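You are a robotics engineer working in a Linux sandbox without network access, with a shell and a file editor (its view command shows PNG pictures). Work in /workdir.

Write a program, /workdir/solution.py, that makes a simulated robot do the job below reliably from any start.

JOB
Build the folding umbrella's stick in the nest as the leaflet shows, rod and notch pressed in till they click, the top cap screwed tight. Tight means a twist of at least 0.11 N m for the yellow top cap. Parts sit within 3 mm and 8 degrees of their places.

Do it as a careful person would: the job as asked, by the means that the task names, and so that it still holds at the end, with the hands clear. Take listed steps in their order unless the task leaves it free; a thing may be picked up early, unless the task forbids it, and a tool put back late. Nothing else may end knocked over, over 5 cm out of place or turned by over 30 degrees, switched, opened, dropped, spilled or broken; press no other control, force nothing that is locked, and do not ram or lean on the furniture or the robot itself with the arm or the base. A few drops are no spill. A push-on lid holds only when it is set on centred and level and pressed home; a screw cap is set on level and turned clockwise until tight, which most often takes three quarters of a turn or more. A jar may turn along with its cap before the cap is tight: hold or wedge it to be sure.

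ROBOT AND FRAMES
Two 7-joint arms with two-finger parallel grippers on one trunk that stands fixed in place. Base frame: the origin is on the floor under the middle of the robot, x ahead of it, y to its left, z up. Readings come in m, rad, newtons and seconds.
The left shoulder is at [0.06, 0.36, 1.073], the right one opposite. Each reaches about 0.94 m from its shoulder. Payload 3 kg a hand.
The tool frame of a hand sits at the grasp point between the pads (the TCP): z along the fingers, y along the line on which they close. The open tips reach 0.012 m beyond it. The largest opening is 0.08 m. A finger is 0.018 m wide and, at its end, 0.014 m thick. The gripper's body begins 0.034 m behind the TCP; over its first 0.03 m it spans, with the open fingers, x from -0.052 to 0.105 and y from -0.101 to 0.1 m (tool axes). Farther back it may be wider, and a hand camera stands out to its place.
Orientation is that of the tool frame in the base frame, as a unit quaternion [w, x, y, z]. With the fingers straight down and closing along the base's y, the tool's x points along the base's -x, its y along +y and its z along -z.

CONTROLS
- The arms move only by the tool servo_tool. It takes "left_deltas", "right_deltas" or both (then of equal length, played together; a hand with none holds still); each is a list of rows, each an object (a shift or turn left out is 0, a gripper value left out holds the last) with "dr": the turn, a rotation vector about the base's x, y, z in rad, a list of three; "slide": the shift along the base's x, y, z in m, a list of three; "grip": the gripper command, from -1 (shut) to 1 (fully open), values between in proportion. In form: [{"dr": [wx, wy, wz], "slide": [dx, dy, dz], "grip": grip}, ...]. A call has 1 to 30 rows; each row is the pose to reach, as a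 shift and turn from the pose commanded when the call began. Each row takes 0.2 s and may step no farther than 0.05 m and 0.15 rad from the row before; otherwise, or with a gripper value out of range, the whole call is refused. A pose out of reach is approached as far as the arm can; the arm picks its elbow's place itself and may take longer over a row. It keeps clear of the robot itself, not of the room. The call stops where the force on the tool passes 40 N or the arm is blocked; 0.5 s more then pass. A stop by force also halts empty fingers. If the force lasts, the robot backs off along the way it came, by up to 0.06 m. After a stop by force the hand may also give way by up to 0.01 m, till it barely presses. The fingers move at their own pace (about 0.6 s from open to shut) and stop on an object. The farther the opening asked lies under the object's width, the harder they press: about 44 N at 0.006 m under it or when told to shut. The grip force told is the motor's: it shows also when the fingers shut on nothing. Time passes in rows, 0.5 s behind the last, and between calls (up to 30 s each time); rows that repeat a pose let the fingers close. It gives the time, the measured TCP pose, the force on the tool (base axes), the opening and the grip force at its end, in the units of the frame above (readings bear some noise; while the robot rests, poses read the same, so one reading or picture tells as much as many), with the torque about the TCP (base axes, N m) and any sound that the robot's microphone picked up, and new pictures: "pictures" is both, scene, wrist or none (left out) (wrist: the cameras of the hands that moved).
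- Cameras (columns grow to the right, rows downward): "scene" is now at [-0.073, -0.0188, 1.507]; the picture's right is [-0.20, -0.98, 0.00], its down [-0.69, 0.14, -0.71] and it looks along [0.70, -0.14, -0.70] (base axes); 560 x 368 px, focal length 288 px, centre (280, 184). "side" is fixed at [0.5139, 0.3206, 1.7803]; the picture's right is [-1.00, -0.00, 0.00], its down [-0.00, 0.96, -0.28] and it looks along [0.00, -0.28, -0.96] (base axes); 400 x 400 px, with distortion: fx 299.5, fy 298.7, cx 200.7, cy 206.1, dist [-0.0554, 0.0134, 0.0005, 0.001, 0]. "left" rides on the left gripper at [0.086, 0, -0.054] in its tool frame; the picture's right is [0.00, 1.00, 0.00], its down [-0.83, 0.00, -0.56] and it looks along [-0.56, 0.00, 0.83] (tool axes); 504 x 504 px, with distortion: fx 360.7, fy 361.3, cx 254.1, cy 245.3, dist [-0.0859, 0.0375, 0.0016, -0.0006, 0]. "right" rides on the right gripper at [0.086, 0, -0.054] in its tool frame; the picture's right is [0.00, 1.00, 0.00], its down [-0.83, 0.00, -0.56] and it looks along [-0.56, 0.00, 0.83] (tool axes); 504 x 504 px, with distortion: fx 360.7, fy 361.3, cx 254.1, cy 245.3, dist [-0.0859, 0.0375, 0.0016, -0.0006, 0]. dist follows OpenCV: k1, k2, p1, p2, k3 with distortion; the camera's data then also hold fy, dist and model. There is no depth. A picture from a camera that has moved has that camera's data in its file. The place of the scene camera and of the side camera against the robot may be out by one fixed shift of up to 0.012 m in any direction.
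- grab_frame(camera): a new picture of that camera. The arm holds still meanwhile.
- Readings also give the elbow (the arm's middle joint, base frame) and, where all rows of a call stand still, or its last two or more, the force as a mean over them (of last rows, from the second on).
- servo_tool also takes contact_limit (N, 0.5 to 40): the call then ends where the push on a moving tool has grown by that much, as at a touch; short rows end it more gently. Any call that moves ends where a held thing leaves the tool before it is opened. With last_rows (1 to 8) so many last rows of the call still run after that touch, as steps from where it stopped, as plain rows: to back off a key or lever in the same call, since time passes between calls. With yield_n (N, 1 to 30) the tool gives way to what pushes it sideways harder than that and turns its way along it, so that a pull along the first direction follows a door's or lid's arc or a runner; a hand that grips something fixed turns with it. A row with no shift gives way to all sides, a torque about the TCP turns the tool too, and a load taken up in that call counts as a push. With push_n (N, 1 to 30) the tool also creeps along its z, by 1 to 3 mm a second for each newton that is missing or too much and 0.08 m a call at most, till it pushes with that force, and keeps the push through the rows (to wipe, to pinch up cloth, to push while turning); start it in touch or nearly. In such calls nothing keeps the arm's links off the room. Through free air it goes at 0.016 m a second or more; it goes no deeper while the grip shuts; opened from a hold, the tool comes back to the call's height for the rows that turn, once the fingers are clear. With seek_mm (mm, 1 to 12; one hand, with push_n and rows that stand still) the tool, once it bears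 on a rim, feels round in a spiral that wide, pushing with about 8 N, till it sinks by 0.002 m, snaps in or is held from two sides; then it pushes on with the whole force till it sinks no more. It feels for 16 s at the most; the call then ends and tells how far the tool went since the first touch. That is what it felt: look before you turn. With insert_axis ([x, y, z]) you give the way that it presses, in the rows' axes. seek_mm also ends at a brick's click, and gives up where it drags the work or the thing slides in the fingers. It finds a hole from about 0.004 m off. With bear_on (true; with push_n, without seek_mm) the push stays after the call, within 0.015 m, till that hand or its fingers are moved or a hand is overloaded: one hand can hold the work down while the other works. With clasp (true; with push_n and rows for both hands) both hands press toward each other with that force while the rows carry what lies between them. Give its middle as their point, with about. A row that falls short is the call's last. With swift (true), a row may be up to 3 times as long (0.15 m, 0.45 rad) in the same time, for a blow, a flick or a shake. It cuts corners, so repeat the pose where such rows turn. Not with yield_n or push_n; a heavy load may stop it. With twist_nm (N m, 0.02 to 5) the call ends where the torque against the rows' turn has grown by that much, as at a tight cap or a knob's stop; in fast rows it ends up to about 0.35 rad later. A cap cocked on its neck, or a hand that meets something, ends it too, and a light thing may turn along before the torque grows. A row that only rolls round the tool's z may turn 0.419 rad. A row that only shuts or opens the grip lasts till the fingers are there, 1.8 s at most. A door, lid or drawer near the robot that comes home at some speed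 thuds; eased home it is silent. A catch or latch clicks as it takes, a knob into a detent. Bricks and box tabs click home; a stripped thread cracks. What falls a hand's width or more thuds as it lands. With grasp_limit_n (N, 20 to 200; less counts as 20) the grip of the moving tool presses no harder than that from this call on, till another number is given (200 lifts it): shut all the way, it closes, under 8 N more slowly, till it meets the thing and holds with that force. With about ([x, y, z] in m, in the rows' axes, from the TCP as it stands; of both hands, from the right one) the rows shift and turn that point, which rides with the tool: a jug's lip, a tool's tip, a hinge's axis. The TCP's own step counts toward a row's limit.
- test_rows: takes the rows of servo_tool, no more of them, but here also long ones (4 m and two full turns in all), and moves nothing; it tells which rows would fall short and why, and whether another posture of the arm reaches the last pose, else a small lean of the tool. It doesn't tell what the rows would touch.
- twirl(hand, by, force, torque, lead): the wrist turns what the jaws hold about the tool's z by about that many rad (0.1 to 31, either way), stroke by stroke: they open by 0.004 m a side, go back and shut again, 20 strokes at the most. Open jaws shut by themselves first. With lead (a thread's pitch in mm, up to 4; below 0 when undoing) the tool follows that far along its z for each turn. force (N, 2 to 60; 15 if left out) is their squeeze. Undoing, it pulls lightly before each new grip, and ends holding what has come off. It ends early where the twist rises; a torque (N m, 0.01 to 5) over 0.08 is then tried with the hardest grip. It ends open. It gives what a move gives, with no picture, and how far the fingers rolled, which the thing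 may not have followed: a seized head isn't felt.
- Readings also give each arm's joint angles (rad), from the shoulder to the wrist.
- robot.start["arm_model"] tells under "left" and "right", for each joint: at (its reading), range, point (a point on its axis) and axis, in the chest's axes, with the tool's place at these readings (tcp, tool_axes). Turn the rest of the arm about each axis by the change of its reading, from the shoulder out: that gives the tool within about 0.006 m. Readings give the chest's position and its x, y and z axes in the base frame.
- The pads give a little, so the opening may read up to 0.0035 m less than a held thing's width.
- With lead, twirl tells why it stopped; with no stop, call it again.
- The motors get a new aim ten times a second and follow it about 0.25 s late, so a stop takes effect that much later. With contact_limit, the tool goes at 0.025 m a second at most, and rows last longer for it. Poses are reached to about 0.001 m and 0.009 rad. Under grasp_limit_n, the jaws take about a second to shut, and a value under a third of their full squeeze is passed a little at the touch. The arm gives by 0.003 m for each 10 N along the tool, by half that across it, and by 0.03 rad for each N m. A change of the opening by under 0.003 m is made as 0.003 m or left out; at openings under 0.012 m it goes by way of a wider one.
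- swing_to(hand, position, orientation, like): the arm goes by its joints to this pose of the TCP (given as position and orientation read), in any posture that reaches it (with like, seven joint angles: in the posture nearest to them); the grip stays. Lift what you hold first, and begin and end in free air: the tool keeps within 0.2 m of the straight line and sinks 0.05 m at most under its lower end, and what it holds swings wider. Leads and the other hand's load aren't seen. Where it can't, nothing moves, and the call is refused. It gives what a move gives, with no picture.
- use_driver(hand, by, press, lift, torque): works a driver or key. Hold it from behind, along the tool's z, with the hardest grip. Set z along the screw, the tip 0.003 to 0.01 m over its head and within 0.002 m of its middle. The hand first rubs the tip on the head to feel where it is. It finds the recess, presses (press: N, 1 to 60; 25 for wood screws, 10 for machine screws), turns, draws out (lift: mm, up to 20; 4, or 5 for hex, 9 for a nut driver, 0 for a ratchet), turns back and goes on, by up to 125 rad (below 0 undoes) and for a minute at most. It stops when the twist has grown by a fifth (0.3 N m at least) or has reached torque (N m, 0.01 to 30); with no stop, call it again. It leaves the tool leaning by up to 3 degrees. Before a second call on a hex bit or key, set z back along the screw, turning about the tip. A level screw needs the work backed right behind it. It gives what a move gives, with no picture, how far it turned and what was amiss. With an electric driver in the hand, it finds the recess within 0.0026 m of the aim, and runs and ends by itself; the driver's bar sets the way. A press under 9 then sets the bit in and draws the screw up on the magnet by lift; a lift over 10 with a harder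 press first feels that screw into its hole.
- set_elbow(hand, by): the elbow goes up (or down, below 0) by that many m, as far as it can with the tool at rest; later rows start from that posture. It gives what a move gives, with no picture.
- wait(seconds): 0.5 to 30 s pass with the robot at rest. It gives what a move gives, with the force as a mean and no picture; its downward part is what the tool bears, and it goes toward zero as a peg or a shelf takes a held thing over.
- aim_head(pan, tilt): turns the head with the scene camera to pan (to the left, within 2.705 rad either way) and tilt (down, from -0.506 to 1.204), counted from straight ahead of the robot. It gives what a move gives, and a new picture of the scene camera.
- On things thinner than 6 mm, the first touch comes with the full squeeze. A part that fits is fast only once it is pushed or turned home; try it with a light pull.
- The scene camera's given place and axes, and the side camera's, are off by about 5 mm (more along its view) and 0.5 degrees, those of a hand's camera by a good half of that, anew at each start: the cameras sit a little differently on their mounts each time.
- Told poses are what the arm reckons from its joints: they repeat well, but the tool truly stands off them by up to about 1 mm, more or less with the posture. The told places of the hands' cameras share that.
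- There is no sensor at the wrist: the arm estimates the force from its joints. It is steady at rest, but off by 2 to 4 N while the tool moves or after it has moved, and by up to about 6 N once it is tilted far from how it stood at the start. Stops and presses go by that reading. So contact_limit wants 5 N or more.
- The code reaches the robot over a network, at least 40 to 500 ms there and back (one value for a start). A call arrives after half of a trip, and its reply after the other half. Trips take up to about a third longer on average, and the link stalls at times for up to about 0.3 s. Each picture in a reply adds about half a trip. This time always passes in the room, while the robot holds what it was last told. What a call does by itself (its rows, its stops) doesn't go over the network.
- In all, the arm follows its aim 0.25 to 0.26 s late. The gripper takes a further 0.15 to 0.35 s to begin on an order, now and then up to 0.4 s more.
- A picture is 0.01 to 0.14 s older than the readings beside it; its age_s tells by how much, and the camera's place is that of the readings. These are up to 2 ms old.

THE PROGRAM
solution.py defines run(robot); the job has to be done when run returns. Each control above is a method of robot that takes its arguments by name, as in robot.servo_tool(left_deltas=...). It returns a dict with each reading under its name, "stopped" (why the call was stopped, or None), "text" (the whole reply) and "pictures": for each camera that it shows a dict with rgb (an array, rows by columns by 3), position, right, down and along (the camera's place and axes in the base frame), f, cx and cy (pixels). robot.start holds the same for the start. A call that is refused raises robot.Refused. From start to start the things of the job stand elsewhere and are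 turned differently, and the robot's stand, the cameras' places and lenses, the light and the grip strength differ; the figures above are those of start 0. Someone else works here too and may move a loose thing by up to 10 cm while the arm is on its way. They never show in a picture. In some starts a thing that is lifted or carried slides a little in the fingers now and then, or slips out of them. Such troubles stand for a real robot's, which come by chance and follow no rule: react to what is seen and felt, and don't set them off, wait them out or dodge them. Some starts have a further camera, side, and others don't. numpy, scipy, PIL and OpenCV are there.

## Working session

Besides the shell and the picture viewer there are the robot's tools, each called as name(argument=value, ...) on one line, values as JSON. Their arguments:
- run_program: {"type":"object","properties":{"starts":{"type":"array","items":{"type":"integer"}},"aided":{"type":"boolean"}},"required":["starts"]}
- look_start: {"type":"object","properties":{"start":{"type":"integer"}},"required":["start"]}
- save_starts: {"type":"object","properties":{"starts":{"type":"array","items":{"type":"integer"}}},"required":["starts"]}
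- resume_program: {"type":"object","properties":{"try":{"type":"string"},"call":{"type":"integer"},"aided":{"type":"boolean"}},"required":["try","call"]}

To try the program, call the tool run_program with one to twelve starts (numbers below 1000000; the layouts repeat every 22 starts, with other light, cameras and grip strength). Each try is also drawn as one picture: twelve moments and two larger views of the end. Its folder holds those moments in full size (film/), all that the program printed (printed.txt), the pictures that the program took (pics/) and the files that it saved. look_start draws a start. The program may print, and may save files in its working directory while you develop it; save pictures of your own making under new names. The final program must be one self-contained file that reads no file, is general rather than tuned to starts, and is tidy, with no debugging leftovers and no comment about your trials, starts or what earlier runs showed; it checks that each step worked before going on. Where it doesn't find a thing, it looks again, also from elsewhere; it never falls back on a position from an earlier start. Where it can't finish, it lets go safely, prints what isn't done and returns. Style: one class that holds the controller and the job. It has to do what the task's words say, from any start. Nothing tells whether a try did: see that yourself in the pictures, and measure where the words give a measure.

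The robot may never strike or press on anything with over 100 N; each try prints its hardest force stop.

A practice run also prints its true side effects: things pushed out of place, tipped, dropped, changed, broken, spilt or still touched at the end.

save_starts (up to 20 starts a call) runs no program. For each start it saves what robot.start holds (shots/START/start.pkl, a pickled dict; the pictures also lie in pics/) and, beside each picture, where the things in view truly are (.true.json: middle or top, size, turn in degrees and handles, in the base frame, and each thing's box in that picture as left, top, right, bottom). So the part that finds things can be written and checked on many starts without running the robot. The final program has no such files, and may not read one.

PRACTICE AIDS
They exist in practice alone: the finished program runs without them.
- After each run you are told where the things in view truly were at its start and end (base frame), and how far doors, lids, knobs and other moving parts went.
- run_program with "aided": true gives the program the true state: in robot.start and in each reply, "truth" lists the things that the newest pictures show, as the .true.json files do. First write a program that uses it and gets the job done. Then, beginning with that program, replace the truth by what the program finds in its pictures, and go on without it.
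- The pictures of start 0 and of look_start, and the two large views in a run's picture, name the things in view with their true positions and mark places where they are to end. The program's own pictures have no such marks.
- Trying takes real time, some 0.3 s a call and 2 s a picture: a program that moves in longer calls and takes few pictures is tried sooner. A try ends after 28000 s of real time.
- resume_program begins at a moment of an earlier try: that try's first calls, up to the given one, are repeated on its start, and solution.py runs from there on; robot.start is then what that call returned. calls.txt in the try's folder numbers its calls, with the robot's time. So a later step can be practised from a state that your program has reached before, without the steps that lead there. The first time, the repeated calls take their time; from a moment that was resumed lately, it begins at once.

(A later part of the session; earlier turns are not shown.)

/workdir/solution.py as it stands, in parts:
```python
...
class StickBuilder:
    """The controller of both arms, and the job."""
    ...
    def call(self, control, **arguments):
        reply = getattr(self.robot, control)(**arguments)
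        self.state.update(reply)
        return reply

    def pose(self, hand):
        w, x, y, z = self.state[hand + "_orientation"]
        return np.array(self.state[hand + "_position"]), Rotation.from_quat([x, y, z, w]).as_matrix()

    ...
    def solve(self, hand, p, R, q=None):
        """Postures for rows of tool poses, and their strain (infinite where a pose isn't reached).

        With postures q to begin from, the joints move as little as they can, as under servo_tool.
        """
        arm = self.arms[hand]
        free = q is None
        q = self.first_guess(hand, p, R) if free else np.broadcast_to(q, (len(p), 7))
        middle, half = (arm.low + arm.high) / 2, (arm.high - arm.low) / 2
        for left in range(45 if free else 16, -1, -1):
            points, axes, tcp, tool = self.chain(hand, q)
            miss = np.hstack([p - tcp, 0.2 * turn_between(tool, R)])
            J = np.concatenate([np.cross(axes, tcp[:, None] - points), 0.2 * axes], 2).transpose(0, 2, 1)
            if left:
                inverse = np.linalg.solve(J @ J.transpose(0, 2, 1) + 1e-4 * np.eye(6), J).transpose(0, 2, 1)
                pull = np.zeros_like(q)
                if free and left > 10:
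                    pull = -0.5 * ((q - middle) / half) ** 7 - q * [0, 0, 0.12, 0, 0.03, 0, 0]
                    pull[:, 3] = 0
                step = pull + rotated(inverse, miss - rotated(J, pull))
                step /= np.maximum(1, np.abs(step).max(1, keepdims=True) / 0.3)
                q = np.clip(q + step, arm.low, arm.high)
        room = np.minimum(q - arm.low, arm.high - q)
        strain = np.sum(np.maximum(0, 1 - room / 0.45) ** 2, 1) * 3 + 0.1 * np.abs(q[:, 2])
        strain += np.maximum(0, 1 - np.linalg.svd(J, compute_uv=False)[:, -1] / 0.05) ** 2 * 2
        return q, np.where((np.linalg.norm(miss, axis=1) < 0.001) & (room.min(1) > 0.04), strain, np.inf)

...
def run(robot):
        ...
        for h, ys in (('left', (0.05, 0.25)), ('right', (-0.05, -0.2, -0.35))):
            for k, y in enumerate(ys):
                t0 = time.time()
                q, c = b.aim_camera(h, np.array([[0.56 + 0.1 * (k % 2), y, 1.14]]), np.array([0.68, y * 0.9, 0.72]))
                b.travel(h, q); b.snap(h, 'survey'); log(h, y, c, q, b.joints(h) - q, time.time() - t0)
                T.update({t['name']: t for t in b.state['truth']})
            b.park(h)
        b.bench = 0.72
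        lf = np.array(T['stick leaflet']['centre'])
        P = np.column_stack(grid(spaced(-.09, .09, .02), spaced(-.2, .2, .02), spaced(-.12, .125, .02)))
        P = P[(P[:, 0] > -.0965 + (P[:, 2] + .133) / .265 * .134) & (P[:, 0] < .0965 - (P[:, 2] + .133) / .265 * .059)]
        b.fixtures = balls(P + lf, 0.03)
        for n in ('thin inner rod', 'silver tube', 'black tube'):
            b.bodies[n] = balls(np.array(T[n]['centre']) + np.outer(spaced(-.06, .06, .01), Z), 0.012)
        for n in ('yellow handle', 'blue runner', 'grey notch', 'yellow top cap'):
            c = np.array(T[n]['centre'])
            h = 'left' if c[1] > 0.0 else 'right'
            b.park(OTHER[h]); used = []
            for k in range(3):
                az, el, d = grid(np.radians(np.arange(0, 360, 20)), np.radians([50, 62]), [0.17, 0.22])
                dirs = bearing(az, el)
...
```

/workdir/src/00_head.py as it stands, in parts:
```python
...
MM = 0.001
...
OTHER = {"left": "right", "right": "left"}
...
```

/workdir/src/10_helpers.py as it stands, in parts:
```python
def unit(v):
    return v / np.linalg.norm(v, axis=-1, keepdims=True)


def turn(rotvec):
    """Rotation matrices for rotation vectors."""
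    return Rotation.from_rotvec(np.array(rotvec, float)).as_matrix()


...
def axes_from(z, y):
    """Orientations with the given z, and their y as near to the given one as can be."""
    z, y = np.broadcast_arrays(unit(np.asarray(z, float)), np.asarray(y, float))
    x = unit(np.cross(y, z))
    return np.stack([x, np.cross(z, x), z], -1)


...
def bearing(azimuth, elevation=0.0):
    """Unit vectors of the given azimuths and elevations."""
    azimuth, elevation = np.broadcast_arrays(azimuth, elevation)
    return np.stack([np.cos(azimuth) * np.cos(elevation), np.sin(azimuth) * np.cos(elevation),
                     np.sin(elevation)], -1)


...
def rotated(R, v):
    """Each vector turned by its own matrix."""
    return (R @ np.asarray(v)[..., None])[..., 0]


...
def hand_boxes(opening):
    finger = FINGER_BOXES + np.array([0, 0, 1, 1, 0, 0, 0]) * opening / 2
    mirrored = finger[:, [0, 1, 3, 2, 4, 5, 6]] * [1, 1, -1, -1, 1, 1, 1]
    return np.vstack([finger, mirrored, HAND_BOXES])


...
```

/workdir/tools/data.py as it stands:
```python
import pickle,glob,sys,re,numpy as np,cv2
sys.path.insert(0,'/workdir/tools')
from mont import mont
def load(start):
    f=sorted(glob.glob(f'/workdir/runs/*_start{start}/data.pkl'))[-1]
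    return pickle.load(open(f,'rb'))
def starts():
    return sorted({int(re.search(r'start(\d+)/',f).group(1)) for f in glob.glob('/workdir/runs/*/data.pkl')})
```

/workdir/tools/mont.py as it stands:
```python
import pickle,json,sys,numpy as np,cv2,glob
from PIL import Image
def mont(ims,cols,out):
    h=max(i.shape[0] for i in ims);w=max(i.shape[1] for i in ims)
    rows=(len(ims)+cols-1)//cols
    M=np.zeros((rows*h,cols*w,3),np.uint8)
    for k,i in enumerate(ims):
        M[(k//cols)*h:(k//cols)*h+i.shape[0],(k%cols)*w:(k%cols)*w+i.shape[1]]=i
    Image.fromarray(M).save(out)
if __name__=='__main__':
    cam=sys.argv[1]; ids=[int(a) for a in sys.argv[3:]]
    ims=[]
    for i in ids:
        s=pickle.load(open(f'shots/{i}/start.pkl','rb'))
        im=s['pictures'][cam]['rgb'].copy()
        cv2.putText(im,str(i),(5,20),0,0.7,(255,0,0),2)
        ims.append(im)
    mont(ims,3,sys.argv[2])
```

View /workdir/v/r1.png

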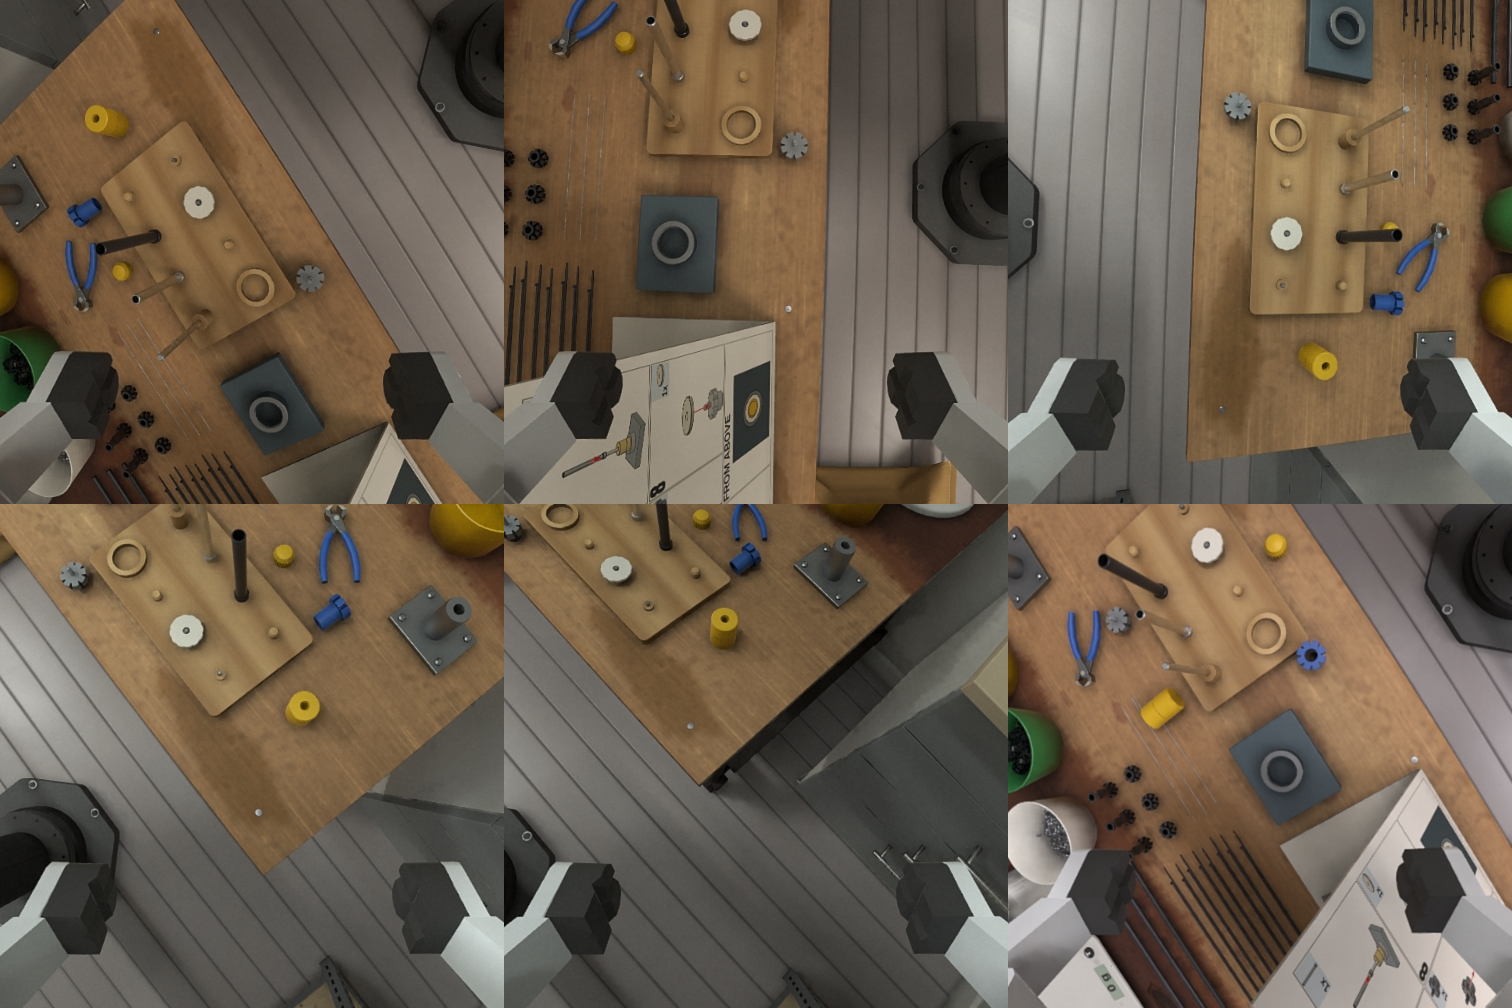

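```bash
cd /workdir && python - <<'E'
import sys; sys.path.insert(0,'/workdir/tools')
from data import *
from scipy.spatial.transform import Rotation as Rot
np.set_printoptions(suppress=True,linewidth=200)
for n in (1,2):
  d=load(n)
  sh=[dict(hand=h,state=d['start'],pic=d['start']['pictures'][h]) for h in ('left','right')]+d['shots']
  for s in sorted(sh,key=lambda s:s['hand']):
    h=s['hand'];st=s['state'];q=st[h+'_orientation'];R=Rot.from_quat(q[1:]+q[:1]).as_matrix();p=s['pic']
    print(n,h,np.round((p['position']-st[h+'_position']-R@[.086,0,-.054])*1000,1),np.round(st[h+'_position'],2),np.round(R[:,0],1),np.round(R[:,2],1))
E
```

```text
1 left [-1.6  0.6 -1. ] [0.6  0.34 1.01] [-1.  0.  0.] [ 0.  0. -1.]
1 left [-0.8  0.3 -0.5] [0.61 0.08 1.06] [-0.6 -0.7  0.4] [-0.1 -0.5 -0.9]
1 left [-1.4  0.7 -0.7] [0.66 0.29 1.04] [ 0.  -0.8  0.6] [ 0.1 -0.6 -0.8]
1 left [-1.4  1.4 -1.5] [0.62 0.12 0.82] [-0.9  0.3 -0.1] [ 0.1 -0.  -1. ]
1 left [-0.9  0.8 -0.9] [0.64 0.11 0.82] [0.8 0.6 0.1] [ 0.1  0.1 -1. ]
1 left [-0.9  0.7 -1. ] [0.62 0.09 0.82] [ 0.6 -0.8 -0. ] [ 0.3  0.2 -0.9]
1 right [-0.8  0.9  0.9] [ 0.59 -0.22  0.97] [-1.  0.  0.] [ 0.  0. -1.]
1 right [-0.8  0.9  0.8] [ 0.59 -0.09  1.05] [-0.2  0.8  0.5] [ 0.2  0.6 -0.8]
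1 right [-0.6  1.1  0.6] [ 0.64 -0.23  1.04] [0.5 0.6 0.6] [ 0.4  0.5 -0.8]
1 right [-0.5  0.9  0.6] [ 0.56 -0.37  1.04] [0.4 0.6 0.7] [ 0.6  0.5 -0.7]
1 right [-0.8  0.3  0.3] [ 0.72 -0.2   0.82] [ 0.3 -1.  -0. ] [ 0.3  0.1 -0.9]
1 right [-0.3  0.8  0.3] [ 0.74 -0.16  0.83] [1.  0.3 0.2] [ 0.2 -0.2 -1. ]
1 right [-0.8  0.9  0.3] [ 0.73 -0.17  0.83] [-0.9  0.3 -0.1] [ 0.1 -0.  -1. ]
1 right [-0.6  0.7 -0.1] [ 0.82 -0.12  0.81] [-0.7  0.7 -0. ] [ 0.2  0.2 -0.9]
1 right [-0.5  0.4 -0.6] [ 0.82 -0.13  0.82] [ 0.3 -1.  -0. ] [ 0.3  0.1 -0.9]
1 right [-0.5  0.2  0.6] [ 0.85 -0.13  0.82] [1.  0.1 0.2] [ 0.1  0.3 -1. ]
1 right [-0.9  0.5 -0.1] [ 0.83 -0.08  0.79] [-0.4  0.6  0.7] [ 0.2  0.8 -0.6]
1 right [-0.2  0.4  0. ] [ 0.85 -0.09  0.84] [ 1.  -0.2  0.2] [ 0.3  0.5 -0.8]
1 right [-0.4  0.7  0. ] [ 0.8  -0.08  0.84] [-0.9  0.4  0.2] [ 0.1  0.6 -0.8]
2 left [-0.9  1.5 -0.9] [0.55 0.17 1.05] [-1.  0.  0.] [ 0.  0. -1.]
2 left [-0.5  1.2 -1. ] [0.61 0.08 1.06] [-0.6 -0.7  0.4] [-0.1 -0.5 -0.9]
2 left [-0.7  0.7 -0.7] [0.66 0.29 1.04] [ 0.  -0.8  0.6] [ 0.1 -0.6 -0.8]
2 right [-0.1  0.7  0.5] [ 0.56 -0.4   1.07] [-1.  0.  0.] [ 0.  0. -1.]
2 right [-0.3  0.6  0.4] [ 0.59 -0.09  1.05] [-0.2  0.8  0.5] [ 0.2  0.6 -0.8]
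2 right [-0.2  0.6  0.6] [ 0.64 -0.23  1.04] [0.5 0.6 0.6] [ 0.4  0.5 -0.8]
2 right [ 0.5  1.5 -0.2] [ 0.56 -0.37  1.04] [0.4 0.5 0.7] [ 0.6  0.5 -0.7]
2 right [0.1 0.4 0.6] [ 0.77 -0.09  0.82] [ 1.   0.1 -0. ] [-0.1  0.3 -0.9]
2 right [-0.1  0.9  0.2] [ 0.75 -0.01  0.86] [ 0.6  0.8 -0. ] [ 0.3 -0.2 -0.9]
2 right [-0.3  0.8  0.1] [ 0.75 -0.12  0.86] [-0.8 -0.6 -0. ] [-0.2  0.3 -0.9]
2 right [0.2 0.1 0.3] [ 0.59 -0.    0.82] [ 0.1 -1.   0.2] [-0.2 -0.2 -1. ]
2 right [-0.2  0.9  0.4] [0.55 0.01 0.82] [-0.9 -0.4 -0. ] [ 0.2 -0.3 -0.9]
2 right [0.4 0.9 0.4] [0.53 0.02 0.81] [0.6 0.8 0.2] [ 0.5 -0.2 -0.8]
2 right [-0.3  1.   0.3] [ 0.76 -0.2   0.82] [ 0.5 -0.9 -0.1] [-0.   0.1 -1. ]
2 right [-0.3  0.9  0.5] [ 0.73 -0.23  0.81] [-0.9  0.4  0.2] [ 0.1  0.6 -0.8]
2 right [-0.5  1.   0.4] [ 0.77 -0.18  0.82] [-0.5  0.8  0.2] [-0.3 -0.  -1. ]
2 right [-0.3  0.8  0.5] [ 0.56 -0.09  0.8 ] [-0.9 -0.2  0.5] [-0.3 -0.6 -0.7]
2 right [-0.1  0.6  0.7] [ 0.55 -0.17  0.81] [-0.8 -0.6 -0. ] [-0.2  0.3 -0.9]
2 right [0.1 1.1 0.7] [ 0.59 -0.15  0.85] [ 0.9 -0.3 -0.1] [-0.1  0.  -1. ]
```

```bash
cd /workdir && python - <<'E'
import sys; sys.path.insert(0,'/workdir/tools')
from data import *
d=load(2); ims=[]
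for k in (0,7):
    im=d['shots'][k]['pic']['rgb']
    for x0 in (0,344):
        c=im[330:504,x0:x0+160].astype(np.float32)/255
        c=(c**0.6*255).astype(np.uint8)
        c=cv2.resize(c,None,fx=4,fy=4,interpolation=cv2.INTER_CUBIC)
        for u in range(0,160,20): cv2.putText(c,str(u+x0),(u*4,12),0,0.4,(255,0,0),1); cv2.line(c,(u*4+2,14),(u*4+2,22),(255,0,0))
        for v in range(10,174,20): cv2.putText(c,str(v+330),(0,v*4),0,0.4,(255,0,0),1); cv2.line(c,(0,v*4+2),(30,v*4+2),(255,0,0))
        ims.append(c)
mont(ims,2,'/workdir/v/r1.png')
E
```

```text
(no output)
```

View /workdir/v/r1.png

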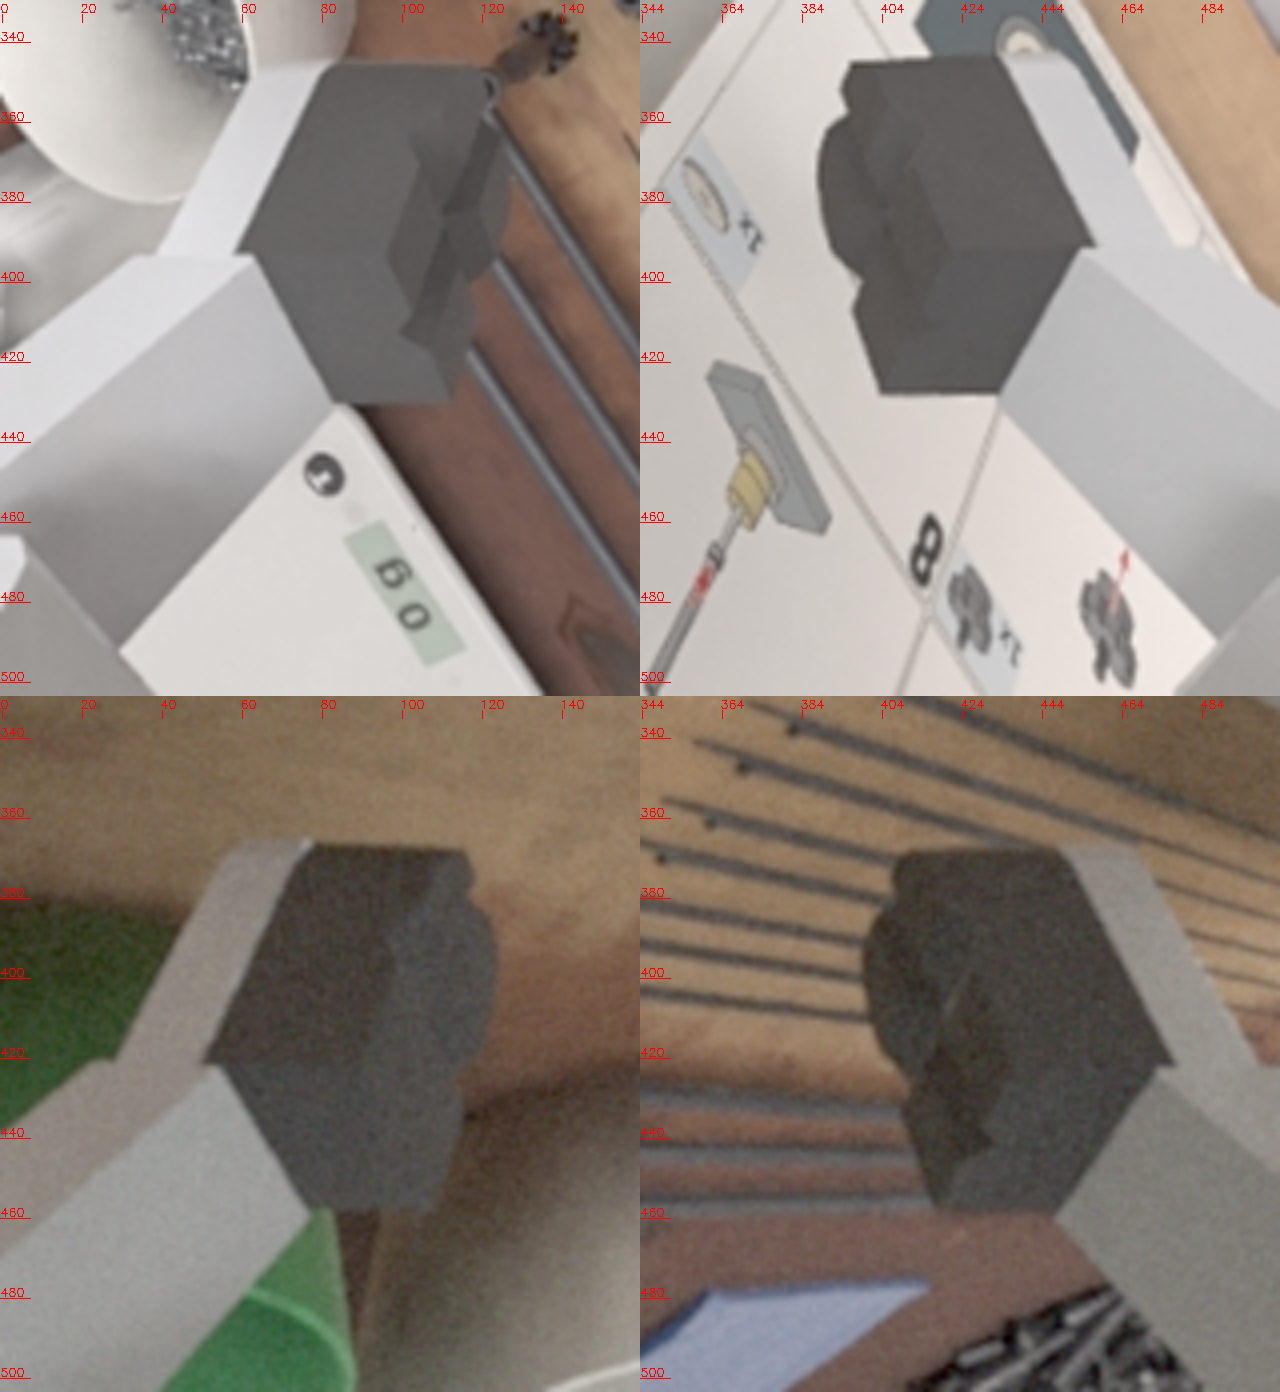

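```bash
cd /workdir && python - <<'E'
import sys; sys.path.insert(0,'/workdir/tools')
from data import *
ims=[]
def crop(p,c,mm=36):
    C=np.column_stack([p['right'],p['down'],p['along']]); x=(np.array(c)-p['position'])@C
    u=x[:2]/x[2]*p['f']+[p['cx'],p['cy']]; s=150/(mm/1000/x[2]*p['f'])
    M=np.array([[s,0,150-s*u[0]],[0,s,150-s*u[1]]])
    return cv2.warpAffine(p['rgb'],M,(300,300),flags=cv2.INTER_CUBIC)
for n,name in ((2,'yellow handle'),(1,'blue runner'),(4,'blue runner'),(4,'grey notch'),(1,'grey notch'),(2,'yellow top cap')):
    for s in load(n)['shots']:
        if s['tag']==name:
            c=[t for t in s['truth'] if t['name']==name][0]['centre']; ims.append(crop(s['pic'],c))
for f,c in (('005_start0/nest0',[.72,.03,.745]),('005_start0/ros0',[.677,-.209,.744]),('009_start0/w0',[.72,.03,.9]),('009_start0/c1',[.72,.03,.9]),('009_start0/w0',[.72,.03,.8]),('009_start0/w0',[.72,.03,.765]),('005_start0/silver0',[.76,-.156,.75])):
    ims.append(crop(pickle.load(open(f'runs/{f}.pkl','rb'))[0],c))
mont(ims,5,'/workdir/v/r1.png')
E
```

```text
(no output)
```

View /workdir/v/r1.png

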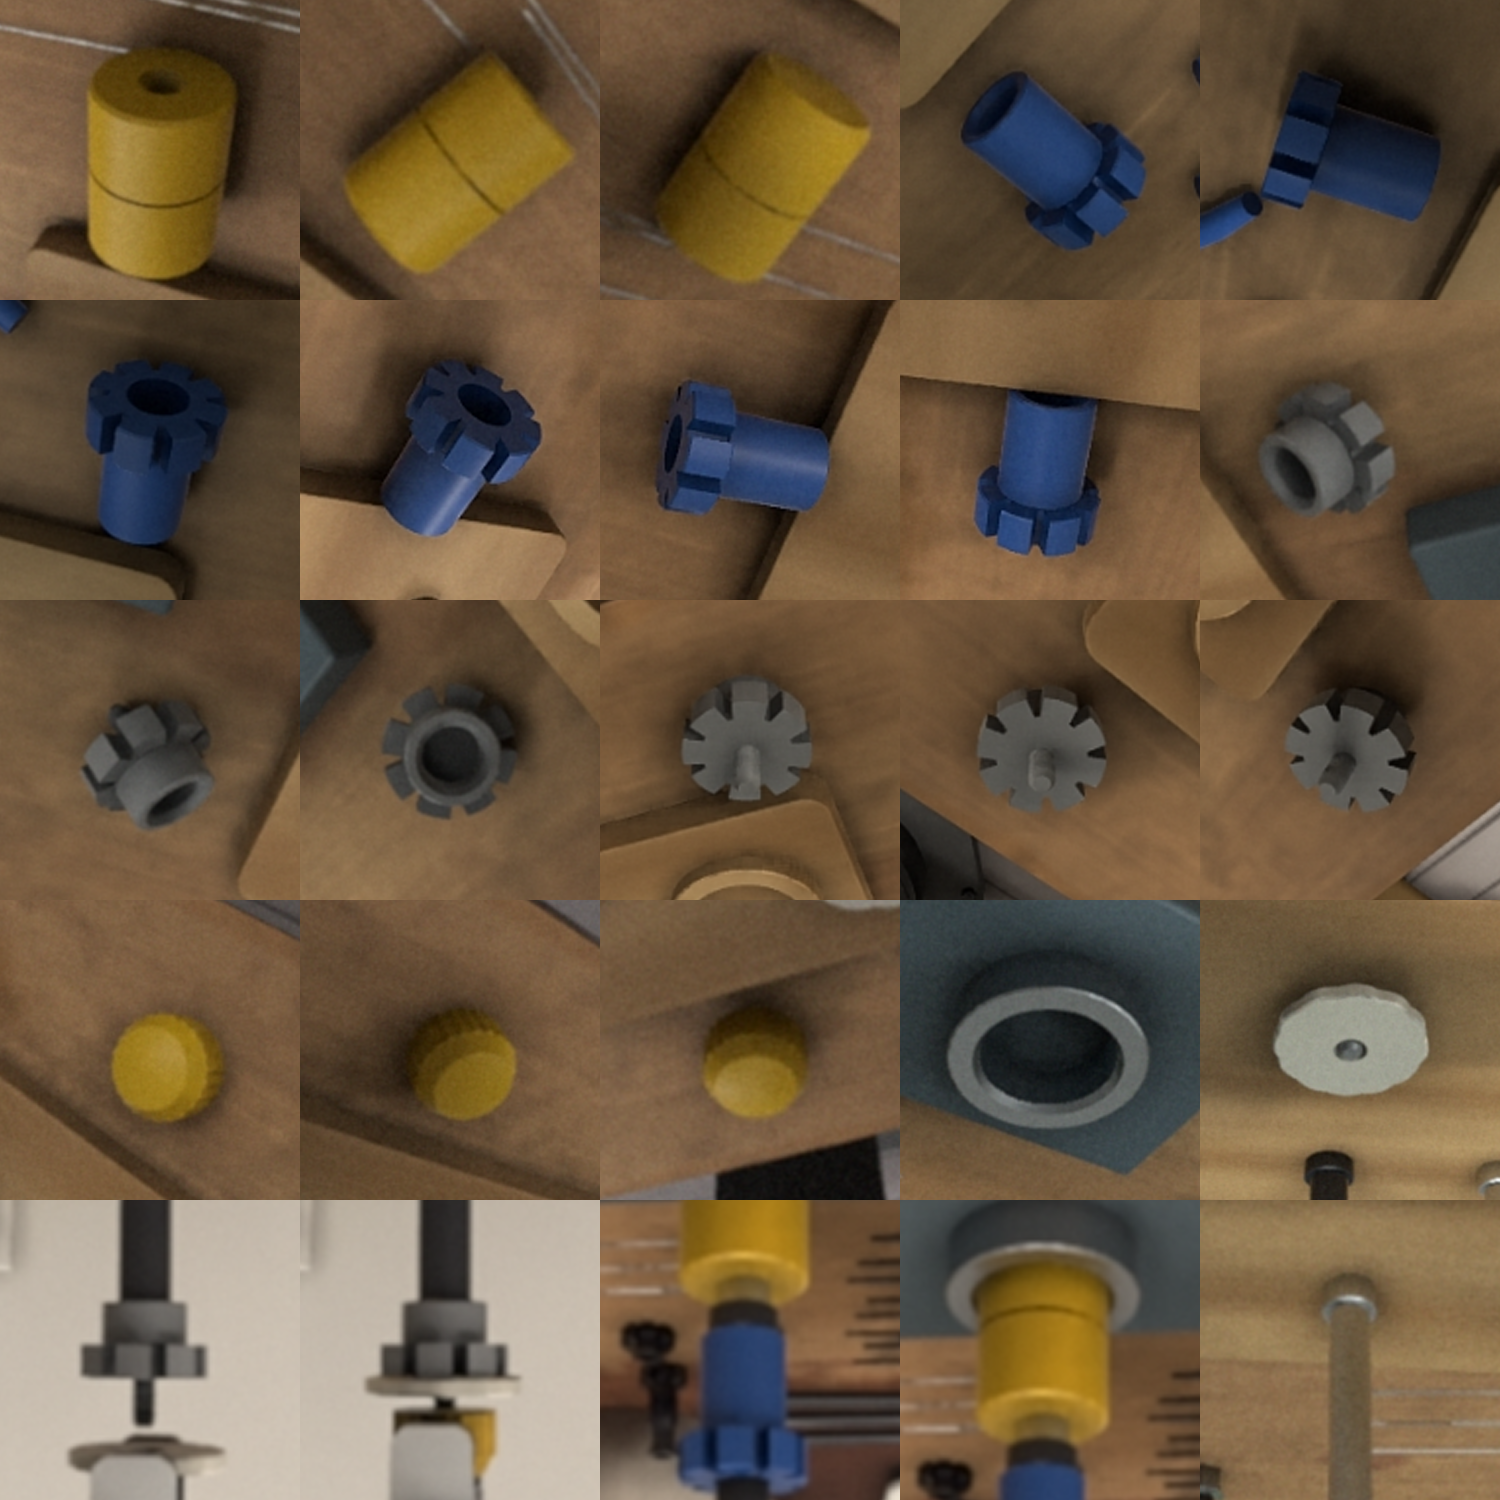

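```bash
cd /workdir && cat > src/12_shapes.py <<'E'


def circle_marks(radius, z, x=0.0, y=0.0):
    """Points round a level circle, each with its step to the next."""
    count = int(np.clip(2 * np.pi * radius / (1.5 * MM), 12, 64))
    outward = radius * bearing((np.arange(count) + 0.5) * 2 * np.pi / count)
    return np.hstack([outward + [x, y, z], np.cross(Z, outward) * 2 * np.pi / count])


def line_marks(corners, step=2 * MM):
    """Points along a chain of straight edges, each with its step to the next."""
    marks = []
    for a, b in zip(corners, corners[1:]):
        count = int(np.ceil(np.linalg.norm(b - a) / step))
        along = np.tile((b - a) / count, (count, 1))
        marks.append(np.hstack([a + along * (np.arange(count)[:, None] + 0.5), along]))
    return np.vstack(marks)


def shape(profile=(), circles=(), lines=(), line_step=2):
    """A shape from its profile (radius, height), further circles and straight edges, all in mm."""
    profile = np.array(profile, float).reshape(-1, 2) * MM
    marks = [circle_marks(*circle) for circle in [*profile, *(np.array(c) * MM for c in circles)]]
    marks += [line_marks(np.array(corners) * MM, line_step * MM) for corners in lines]
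    bands = np.array([(*a, *b) for a, b in zip(profile, profile[1:]) if b[1] > a[1]]).reshape(-1, 4)
    return Record(marks=np.vstack(marks), bands=bands, height=profile[:, 1].max(initial=0),
                  radius=profile[:, 0].max(initial=0))


def rectangle(x, y, z):
    return [(x, y, z), (-x, y, z), (-x, -y, z), (x, -y, z), (x, y, z)]


SHAPES = {
    "handle": shape([(15, 0), (16, 1), (16, 45), (15, 46)], [(4.5, 46), (16, 18.5)]),
    "rod": shape([(3.5, 0), (3.5, 120)]),
    "silver tube": shape([(6.75, 0), (6.75, 7), (5.1, 7), (5.1, 104)], [(4, 0), (4, 104)]),
    "black tube": shape([(8.75, 0), (8.75, 7), (6.75, 7), (6.75, 110)], [(5.6, 0), (5.6, 110)]),
    "runner": shape([(10.5, 0), (10.5, 26), (15.5, 26), (15.5, 36)], [(7.5, 0), (7.5, 36)]),
    "notch": shape([(10, 0), (10, 10), (15.5, 10), (15.5, 18), (2.5, 18), (2.5, 30)], [(7.5, 0)]),
    "rosette": shape([(18.5, 0), (18.5, 4)], [(3.5, 0), (3.5, 4)]),
    "cap": shape([(12.5, 0), (12.5, 12), (9, 17)], [(3, 0)]),
    "nest": shape([(23, 0), (23, 14)], [(17, 14)], [rectangle(45, 55, 0)], 4),
    "board": shape([], [(23, 5, -38, 90), (17, 5, -38, 90), (7, 22, 40, 90)], [rectangle(75, 125, 0)], 6),
    "leaflet": shape(lines=[[(-96.5, 0, 0), (-96.5, -210, 0), (37.5, -210, 265), (37.5, 0, 265)],
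                            [(-96.5, -210, 0), (96.5, -210, 0)]], line_step=8),
    "pads": shape(lines=[[(x, side * y, z) for x, y, z in edge] for side in (1, -1)
                         for edge in ([(8.8, 41, 12), (8.8, 50.3, 12)], [(8.8, 50.3, 11), (8.8, 50.3, -4)],
                                      [(8, 49.5, -5), (-8, 49.5, -5)], [(-8.8, 41, -5), (-8.8, 49, -5)])],
                  line_step=0.7),
}


def body(name, p, axis=Z, R=None):
    """A shape at a pose: p is the middle of its foot, and the z of R is its axis."""
    R = axes_from(axis, Y if abs(axis[1]) < 0.9 else X) if R is None else R
    return Record(name=name, shape=SHAPES[name], p=np.array(p, float), R=R)


def carried(thing, p, R):
    """The body, given in a frame that stands at p, R, in the frame round it."""
    return body(thing.name, p + R @ thing.p, R=R @ thing.R)


def seen_from(thing, p, R):
    """The body in the frame that stands at p, R."""
    return body(thing.name, (thing.p - p) @ R, R=R.T @ thing.R)


def on_axis(thing, share):
    """The point at that share of the body's height."""
    return thing.p + share * thing.shape.height * thing.R[:, 2]


def freedom(slides=(), turns=()):
    """Ways in which a pose may be off, as rows of shift and turn of one standard deviation."""
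    return np.array([(*v, 0, 0, 0) for v in slides] + [(0, 0, 0, *v) for v in turns]).reshape(-1, 6)
E
cat > src/40_see.py <<'E'

    # ---------------------------------------------------------------- seeing

    def photograph(self, *hands):
        """New views from these hands' cameras."""
        still = {hand + "_deltas": [{"slide": [0.0, 0.0, 0.0]}] for hand in hands}
        pictures = self.call("servo_tool", pictures="wrist", **still)["pictures"]
        return [self.view(hand, pictures.get(hand) or self.robot.grab_frame(camera=hand)["pictures"][hand])
                for hand in hands]

    def view(self, hand, picture):
        """A picture with its camera's pose, its gradients and the hands that may hide things in it."""
        arm, (p, R) = self.arms[hand], self.pose(hand)
        smooth = cv2.GaussianBlur(np.asarray(picture["rgb"], np.float32), (0, 0), 0.7)
        slopes = [cv2.Sobel(smooth, -1, dx, 1 - dx) / 8 for dx in (1, 0)]
        return Record(hand=hand, p=p + R @ (arm.eye + arm.eye_error), R=R @ arm.eye_axes, offset=np.zeros(2),
                      focal=np.array([picture["f"], picture.get("fy", picture["f"])]),
                      centre=np.array([picture["cx"], picture["cy"]]), lens=picture.get("dist", np.zeros(5)),
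                      size=np.array(smooth.shape[1::-1]), rgb=smooth, slopes=slopes, colours=None,
                      grain=2.0 * np.median(np.linalg.norm(slopes[0], axis=2)) + 1.5,
                      hands=[(*self.pose(h), self.opening(h)) for h in OTHER])

    @staticmethod
    def project(view, points):
        """Pixels of points; far outside the picture for those behind or beside the camera."""
        local = (points - view.p) @ view.R
        xy = np.clip(local[..., :2] / np.maximum(local[..., 2:], 1e-3), -1.2, 1.2)
        x, y = xy[..., 0], xy[..., 1]
        k1, k2, p1, p2, k3 = view.lens
        rr = x * x + y * y
        radial = 1 + rr * (k1 + rr * (k2 + rr * k3))
        bent = np.stack([x * radial + 2 * p1 * x * y + p2 * (rr + 2 * x * x),
                         y * radial + p1 * (rr + 2 * y * y) + 2 * p2 * x * y], -1)
        return np.where(local[..., 2:] > 0.01, bent * view.focal + view.centre + view.offset, -1e3)

    @staticmethod
    def sample(image, pixels):
        """The image's values at rows of pixels."""
        flat = np.asarray(pixels, np.float32).reshape(-1, 2)
        padded = np.resize(flat, (len(flat) // 512 + 1, 512, 2))
        values = cv2.remap(image, padded, None, cv2.INTER_LINEAR, borderMode=cv2.BORDER_REPLICATE)
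        return values.reshape(-1, *image.shape[2:])[:len(flat)].reshape(*pixels.shape[:-1], *image.shape[2:])

    def visible(self, view, points, things=(), hands=True):
        """Which points lie in the picture, with no hand and none of the things in front."""
        pixels = self.project(view, points)
        seen = np.all((pixels > 2) & (pixels < view.size - 3), 1)
        for thing in things:
            start, way = (points - thing.p) @ thing.R, (view.p - points) @ thing.R + 1e-9
            nearest = -np.sum(start[:, :2] * way[:, :2], 1) / np.sum(way[:, :2] ** 2, 1)
            for r0, z0, r1, z1 in thing.shape.bands:
                a, b = (z0 + 0.05 * MM - start[:, 2]) / way[:, 2], (z1 - 0.05 * MM - start[:, 2]) / way[:, 2]
                enter, leave = np.maximum(np.minimum(a, b), 0), np.minimum(np.maximum(a, b), 1)
                passing = start + way * np.minimum(np.maximum(nearest, enter), leave)[:, None]
                radius = np.interp(passing[:, 2], [z0, z1], [r0, r1])
                seen &= (leave <= enter) | (np.hypot(passing[:, 0], passing[:, 1]) > radius - 0.05 * MM)
        for p, R, opening in view.hands if hands else ():
            start, way = (points - p) @ R, (view.p - points) @ R + 1e-9
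            for box in hand_boxes(opening):
                low, high = box[0:6:2] - [MM, 0, MM], box[1:6:2] + [MM, 0, MM]
                eye = (view.p - p) @ R
                if np.any((eye < low - 0.02) | (eye > high + 0.02)):
                    a, b = (low - start) / way, (high - start) / way
                    seen &= np.minimum(np.maximum(a, b).min(1), 1) < np.maximum(np.minimum(a, b).max(1), 0)
        return seen

    def outline(self, view, thing, others=()):
        """The body's edges as the view should show them: points, pixels, normals and weights."""
        eye = (view.p - thing.p) @ thing.R
        marks = [thing.shape.marks]
        for r0, z0, r1, z1 in thing.shape.bands:
            graze = (r0 + (eye[2] - z0) * (r1 - r0) / (z1 - z0)) / max(np.hypot(*eye[:2]), 1e-6)
            if z1 - z0 > 2 * MM and abs(graze) < 1:
                for side in bearing(np.arctan2(eye[1], eye[0]) + np.arccos(graze) * np.array([1, -1])):
                    marks.append(line_marks(np.array([r0 * side + z0 * Z, r1 * side + z1 * Z]), 1.5 * MM))
        marks = np.vstack(marks)
        points, steps = marks[:, :3] @ thing.R.T + thing.p, marks[:, 3:] @ thing.R.T
        seen = self.visible(view, points, [thing, *others], thing.name != "pads")
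        points, steps = points[seen], steps[seen]
        pixels = self.project(view, points)
        along = self.project(view, points + steps / 2) - self.project(view, points - steps / 2) + 1e-9
        weight = np.minimum(np.linalg.norm(along, axis=1) / 3, 1)
        return points, pixels, unit(along) @ [[0, 1], [-1, 0]], weight

    def edges_near(self, view, pixels, normals, reach):
        """The strongest few edges across each point's normal: their distances and strengths."""
        steps = np.arange(-np.ceil(reach), np.ceil(reach) + 0.1, 0.5)
        places = pixels[:, None] + steps[:, None] * normals[:, None]
        dx, dy = (self.sample(slope, places) for slope in view.slopes)
        nx, ny = normals[:, None, :1], normals[:, None, 1:]
        across, along = np.sum((dx * nx + dy * ny) ** 2, 2), np.sum((dy * nx - dx * ny) ** 2, 2)
        before, here, after = across[:, :-2], across[:, 1:-1], across[:, 2:]
        strength = here / (here + 4 * along[:, 1:-1] + view.grain ** 2) * ((here > before) & (here >= after))
        distance = steps[1:-1] + 0.25 * (before - after) / np.minimum(before - 2 * here + after, -1e-9)
        best = np.argsort(-strength, 1)[:, :int(3 + reach // 4)]
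        strength = np.take_along_axis(strength, best, 1)
        return np.where(strength > 0, np.take_along_axis(distance, best, 1), 0), strength

    def fit(self, thing, views, ways, slack=0.0, others=(), search=True):
        """Lays a body's outline over the edges in the views.

        The pose may be off in the given ways, and each picture by about slack pixels. The result
        also tells the share of the outline that lies on edges (support), the doubt left in the
        pose (covariance of shift and turn about the middle) and each picture's offset.
        """
        views = [Record(**vars(view)) for view in views]
        slack = np.broadcast_to(slack, len(views))
        size = len(ways) + 2 * len(views)
        total = np.zeros(size)
        for widths in ([2.5, 1.8, 1.2], [1.4, 1.0, 0.8], [0.9, 0.8, 0.8]):
            rough, middle = widths[0] > 2 and search, on_axis(thing, 0.5)
            slope, found, strength, weight = self.edge_terms(thing, views, ways, slack, others, rough)
            tries = self.likely_steps(slope, found, strength, weight) if rough else np.zeros((1, size))
            for width in np.repeat(widths, 2):
                miss = (tries @ slope.T)[:, :, None] - found
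                pull = strength * np.exp(-0.5 * (miss / width) ** 2)
                worth = np.log1p(pull.max(2) / 0.15) @ weight - 2 * np.sum((total + tries) ** 2, 1)
                share = pull * (weight / (pull.sum(2) + 0.15))[:, :, None]
                normal = (slope.T * share.sum(2)[:, None]) @ slope + np.eye(size)
                tries = rotated(np.linalg.inv(normal), np.sum(share * found, 2) @ slope - total)
            best = np.argmax(worth)
            total += tries[best]
            change = tries[best, :len(ways)] @ ways
            spin = turn(change[3:])
            thing = body(thing.name, middle + change[:3] + spin @ (thing.p - middle), R=spin @ thing.R)
            for view, pixels, step in zip(views, slack, tries[best, len(ways):].reshape(-1, 2)):
                view.offset = view.offset + pixels * step
        thing.support = pull[best].max(1) @ weight / (weight.sum() + 5)
        thing.doubt = ways.T @ np.linalg.inv(normal[best])[:len(ways), :len(ways)] @ ways
        thing.offsets = [view.offset for view in views]
        return thing

    def edge_terms(self, thing, views, ways, slack, others, wide):
        """For all outline points: how each unknown moves it along its normal, and the edges near it."""
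        terms = []
        for k, view in enumerate(views):
            points, pixels, normals, weight = self.outline(view, thing, others)
            moves = ways[:, None, :3] + np.cross(ways[:, None, 3:], points - on_axis(thing, 0.5))
            slope = np.zeros((len(points), len(ways) + 2 * len(views)))
            slope[:, :len(ways)] = np.sum((self.project(view, points + 0.01 * moves) - pixels) * normals, 2).T * 100
            slope[:, len(ways) + 2 * k:len(ways) + 2 * k + 2] = slack[k] * normals
            terms.append((view, pixels, normals, slope, weight))
        slope = np.vstack([term[3] for term in terms])
        reach = np.clip(2.5 * np.linalg.norm(slope, axis=1).max(initial=0) + 3, 5, 45) if wide else 5
        edges = [self.edges_near(view, pixels, normals, reach) for view, pixels, normals, _, _ in terms]
        found, strength = (np.vstack(column) for column in zip(*edges))
        return slope, found, strength, np.concatenate([term[4] for term in terms])

    def likely_steps(self, slope, found, strength, weight):
        """A few changes of the unknowns that bring much of the outline near to edges."""
        some = np.arange(0, len(slope), 1 + len(slope) // 250)
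        scale = np.arange(-60.0, 61.0)
        tries = self.random.normal(size=(3000, slope.shape[1])) * self.random.uniform(0.3, 1.3, (3000, 1))
        for width, keep in ((3.0, 40), (2.0, 10)):
            near = strength[some, :, None] * np.exp(-0.5 * ((scale - found[some, :, None]) / width) ** 2)
            table = np.log1p(near.max(1) / 0.15) * weight[some, None] * len(slope) / max(len(some), 1)
            moved = np.clip(np.rint(tries @ slope[some].T), -60, 60).astype(int) + 60
            worth = table[np.arange(len(some)), moved].sum(1) - 2 * np.sum(tries ** 2, 1)
            best = tries[np.argsort(-worth)[:keep]]
            jitter = np.minimum(2.5 / (np.abs(slope).max(0, initial=0) + 1e-9), 0.5)
            tries = np.repeat(best, 50, 0) + jitter * self.random.normal(size=(50 * keep, slope.shape[1]))
        return np.vstack([np.zeros(slope.shape[1]), best])

    def calibrate(self, hand, views):
        """Finds how the camera sits on its mount from where it shows the open pads."""
        errors = []
        for view in views:
            p, R, _ = view.hands[list(OTHER).index(hand)]
            pads = self.fit(body("pads", p, R=R), [view], freedom(R.T * 3.5 * MM))
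            errors.append((pads.support, (p - pads.p) @ R))
        good = [error for support, error in errors if support > max(errors, key=lambda e: e[0])[0] - 0.1]
        self.arms[hand].eye_error = self.arms[hand].eye_error + np.median(good, 0)
        for view in views:
            view.p = view.p + view.hands[list(OTHER).index(hand)][1] @ np.median(good, 0)
        return errors
E
cat > tools/mk.sh <<'E'
cd /workdir && cat src/00_head.py src/10_helpers.py src/12_shapes.py src/1[5-9]*.py src/[2-8]*.py > core.py && cat core.py "$@" > solution.py
E
cat > tools/off.py <<'E'
import sys,time; sys.path.insert(0,'/workdir/tools'); sys.path.insert(0,'/workdir')
from data import *
from core import *
np.set_printoptions(suppress=True,linewidth=200,precision=2)
NAMES={'handle':'yellow handle','runner':'blue runner','notch':'grey notch','cap':'yellow top cap','rod':'thin inner rod','silver tube':'silver tube','black tube':'black tube','rosette':'white rosette','nest':'handle nest','board':'stick parts board','leaflet':'stick leaflet'}
def setup(n,cal=True):
    d=load(n); b=StickBuilder(Record(start=d['start'])); b.bench=.72
    V=[]
    for s in d['shots']:
        b.state.update(s['state']); v=b.view(s['hand'],s['pic']); v.tag=s['tag']; v.truth={t['name']:t for t in s['truth']}; V.append(v)
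    if cal:
        for h in OTHER:
            vs=[v for v in V if v.hand==h]; b.calibrate(h,[v for v in vs if v.tag=='survey'])
            for v in vs:
                if v.tag!='survey': v.p=v.p+v.hands[list(OTHER).index(h)][1]@b.arms[h].eye_error
    return d,b,V
def draw(b,v,things,c=None,mm=36,size=300,offsets=None):
    v=Record(**vars(v))
    if offsets is not None: v.offset=offsets
    if c is None: s=size/v.size[0]; u=v.size/2-.5
    else:
        u=b.project(v,np.array(c)); s=size/2/(mm/1000/((c-v.p)@v.R[:,2])*v.focal[0])
    M=np.array([[s,0,size/2-s*u[0]],[0,s,size/2-s*u[1]]])
    im=cv2.warpAffine((255*(v.rgb/255)**.8).astype(np.uint8),M,(size,size),flags=cv2.INTER_CUBIC)
    for t in things:
        _,px,_,_=b.outline(v,t,[o for o in things if o is not t])
        for x in px@M[:,:2].T+M[:,2]: cv2.circle(im,(int(x[0]*16),int(x[1]*16)),12,(255,0,0),-1,cv2.LINE_AA,4)
    return im
E
sh tools/mk.sh; python - <<'E'
import sys; sys.path.insert(0,'/workdir/tools')
from off import *
ims=[]
for n in (1,2,4):
    d,b,V=setup(n,False)
    for h in OTHER:
        t=time.time(); vs=[v for v in V if v.hand==h][:5]
        e=b.calibrate(h,vs); print(n,h,[(round(s,2),(x*1000).round(1).tolist()) for s,x in e],round(time.time()-t,2))
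        v=vs[0]; p,R,_=v.hands[list(OTHER).index(h)]
        if n<4:
          for sg in (1,-1): ims.append(draw(b,v,[body('pads',p,R=R)],p+R@[0,.048*sg,.003],18,360))
mont(ims,4,'/workdir/v/r1.png')
E
```

```text
1 left [(np.float64(0.62), [1.4, 0.7, -1.6]), (np.float64(0.64), [1.3, 0.7, -1.6]), (np.float64(0.65), [1.3, 0.7, -1.6]), (np.float64(0.6), [1.4, 0.7, -1.6]), (np.float64(0.65), [1.4, 0.7, -1.6])] 0.31
1 right [(np.float64(0.67), [-0.1, -0.8, 4.3]), (np.float64(0.65), [-0.1, -0.7, 4.3]), (np.float64(0.64), [-0.1, -0.7, 4.3]), (np.float64(0.63), [-0.1, -0.8, 4.3]), (np.float64(0.65), [-0.1, -0.8, 4.3])] 0.4
2 left [(np.float64(0.63), [1.7, -2.5, -4.2]), (np.float64(0.62), [1.6, -2.5, -4.1])] 0.22
2 right [(np.float64(0.57), [2.7, -2.9, 5.0]), (np.float64(0.61), [2.7, -2.9, 5.0]), (np.float64(0.63), [2.7, -2.9, 5.0]), (np.float64(0.63), [2.7, -2.9, 5.1]), (np.float64(0.6), [2.7, -3.0, 5.0])] 0.25
4 left [(np.float64(0.65), [0.2, 3.4, 0.3]), (np.float64(0.66), [0.3, 3.3, 0.4]), (np.float64(0.62), [0.2, 3.3, 0.4]), (np.float64(0.65), [0.2, 3.3, 0.3]), (np.float64(0.58), [0.3, 3.4, 0.3])] 0.29
4 right [(np.float64(0.6), [3.7, 1.6, -1.9]), (np.float64(0.59), [3.7, 1.7, -1.9]), (np.float64(0.59), [3.7, 1.7, -1.9]), (np.float64(0.62), [3.7, 1.6, -1.9]), (np.float64(0.58), [3.7, 1.7, -1.9])] 0.24
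```

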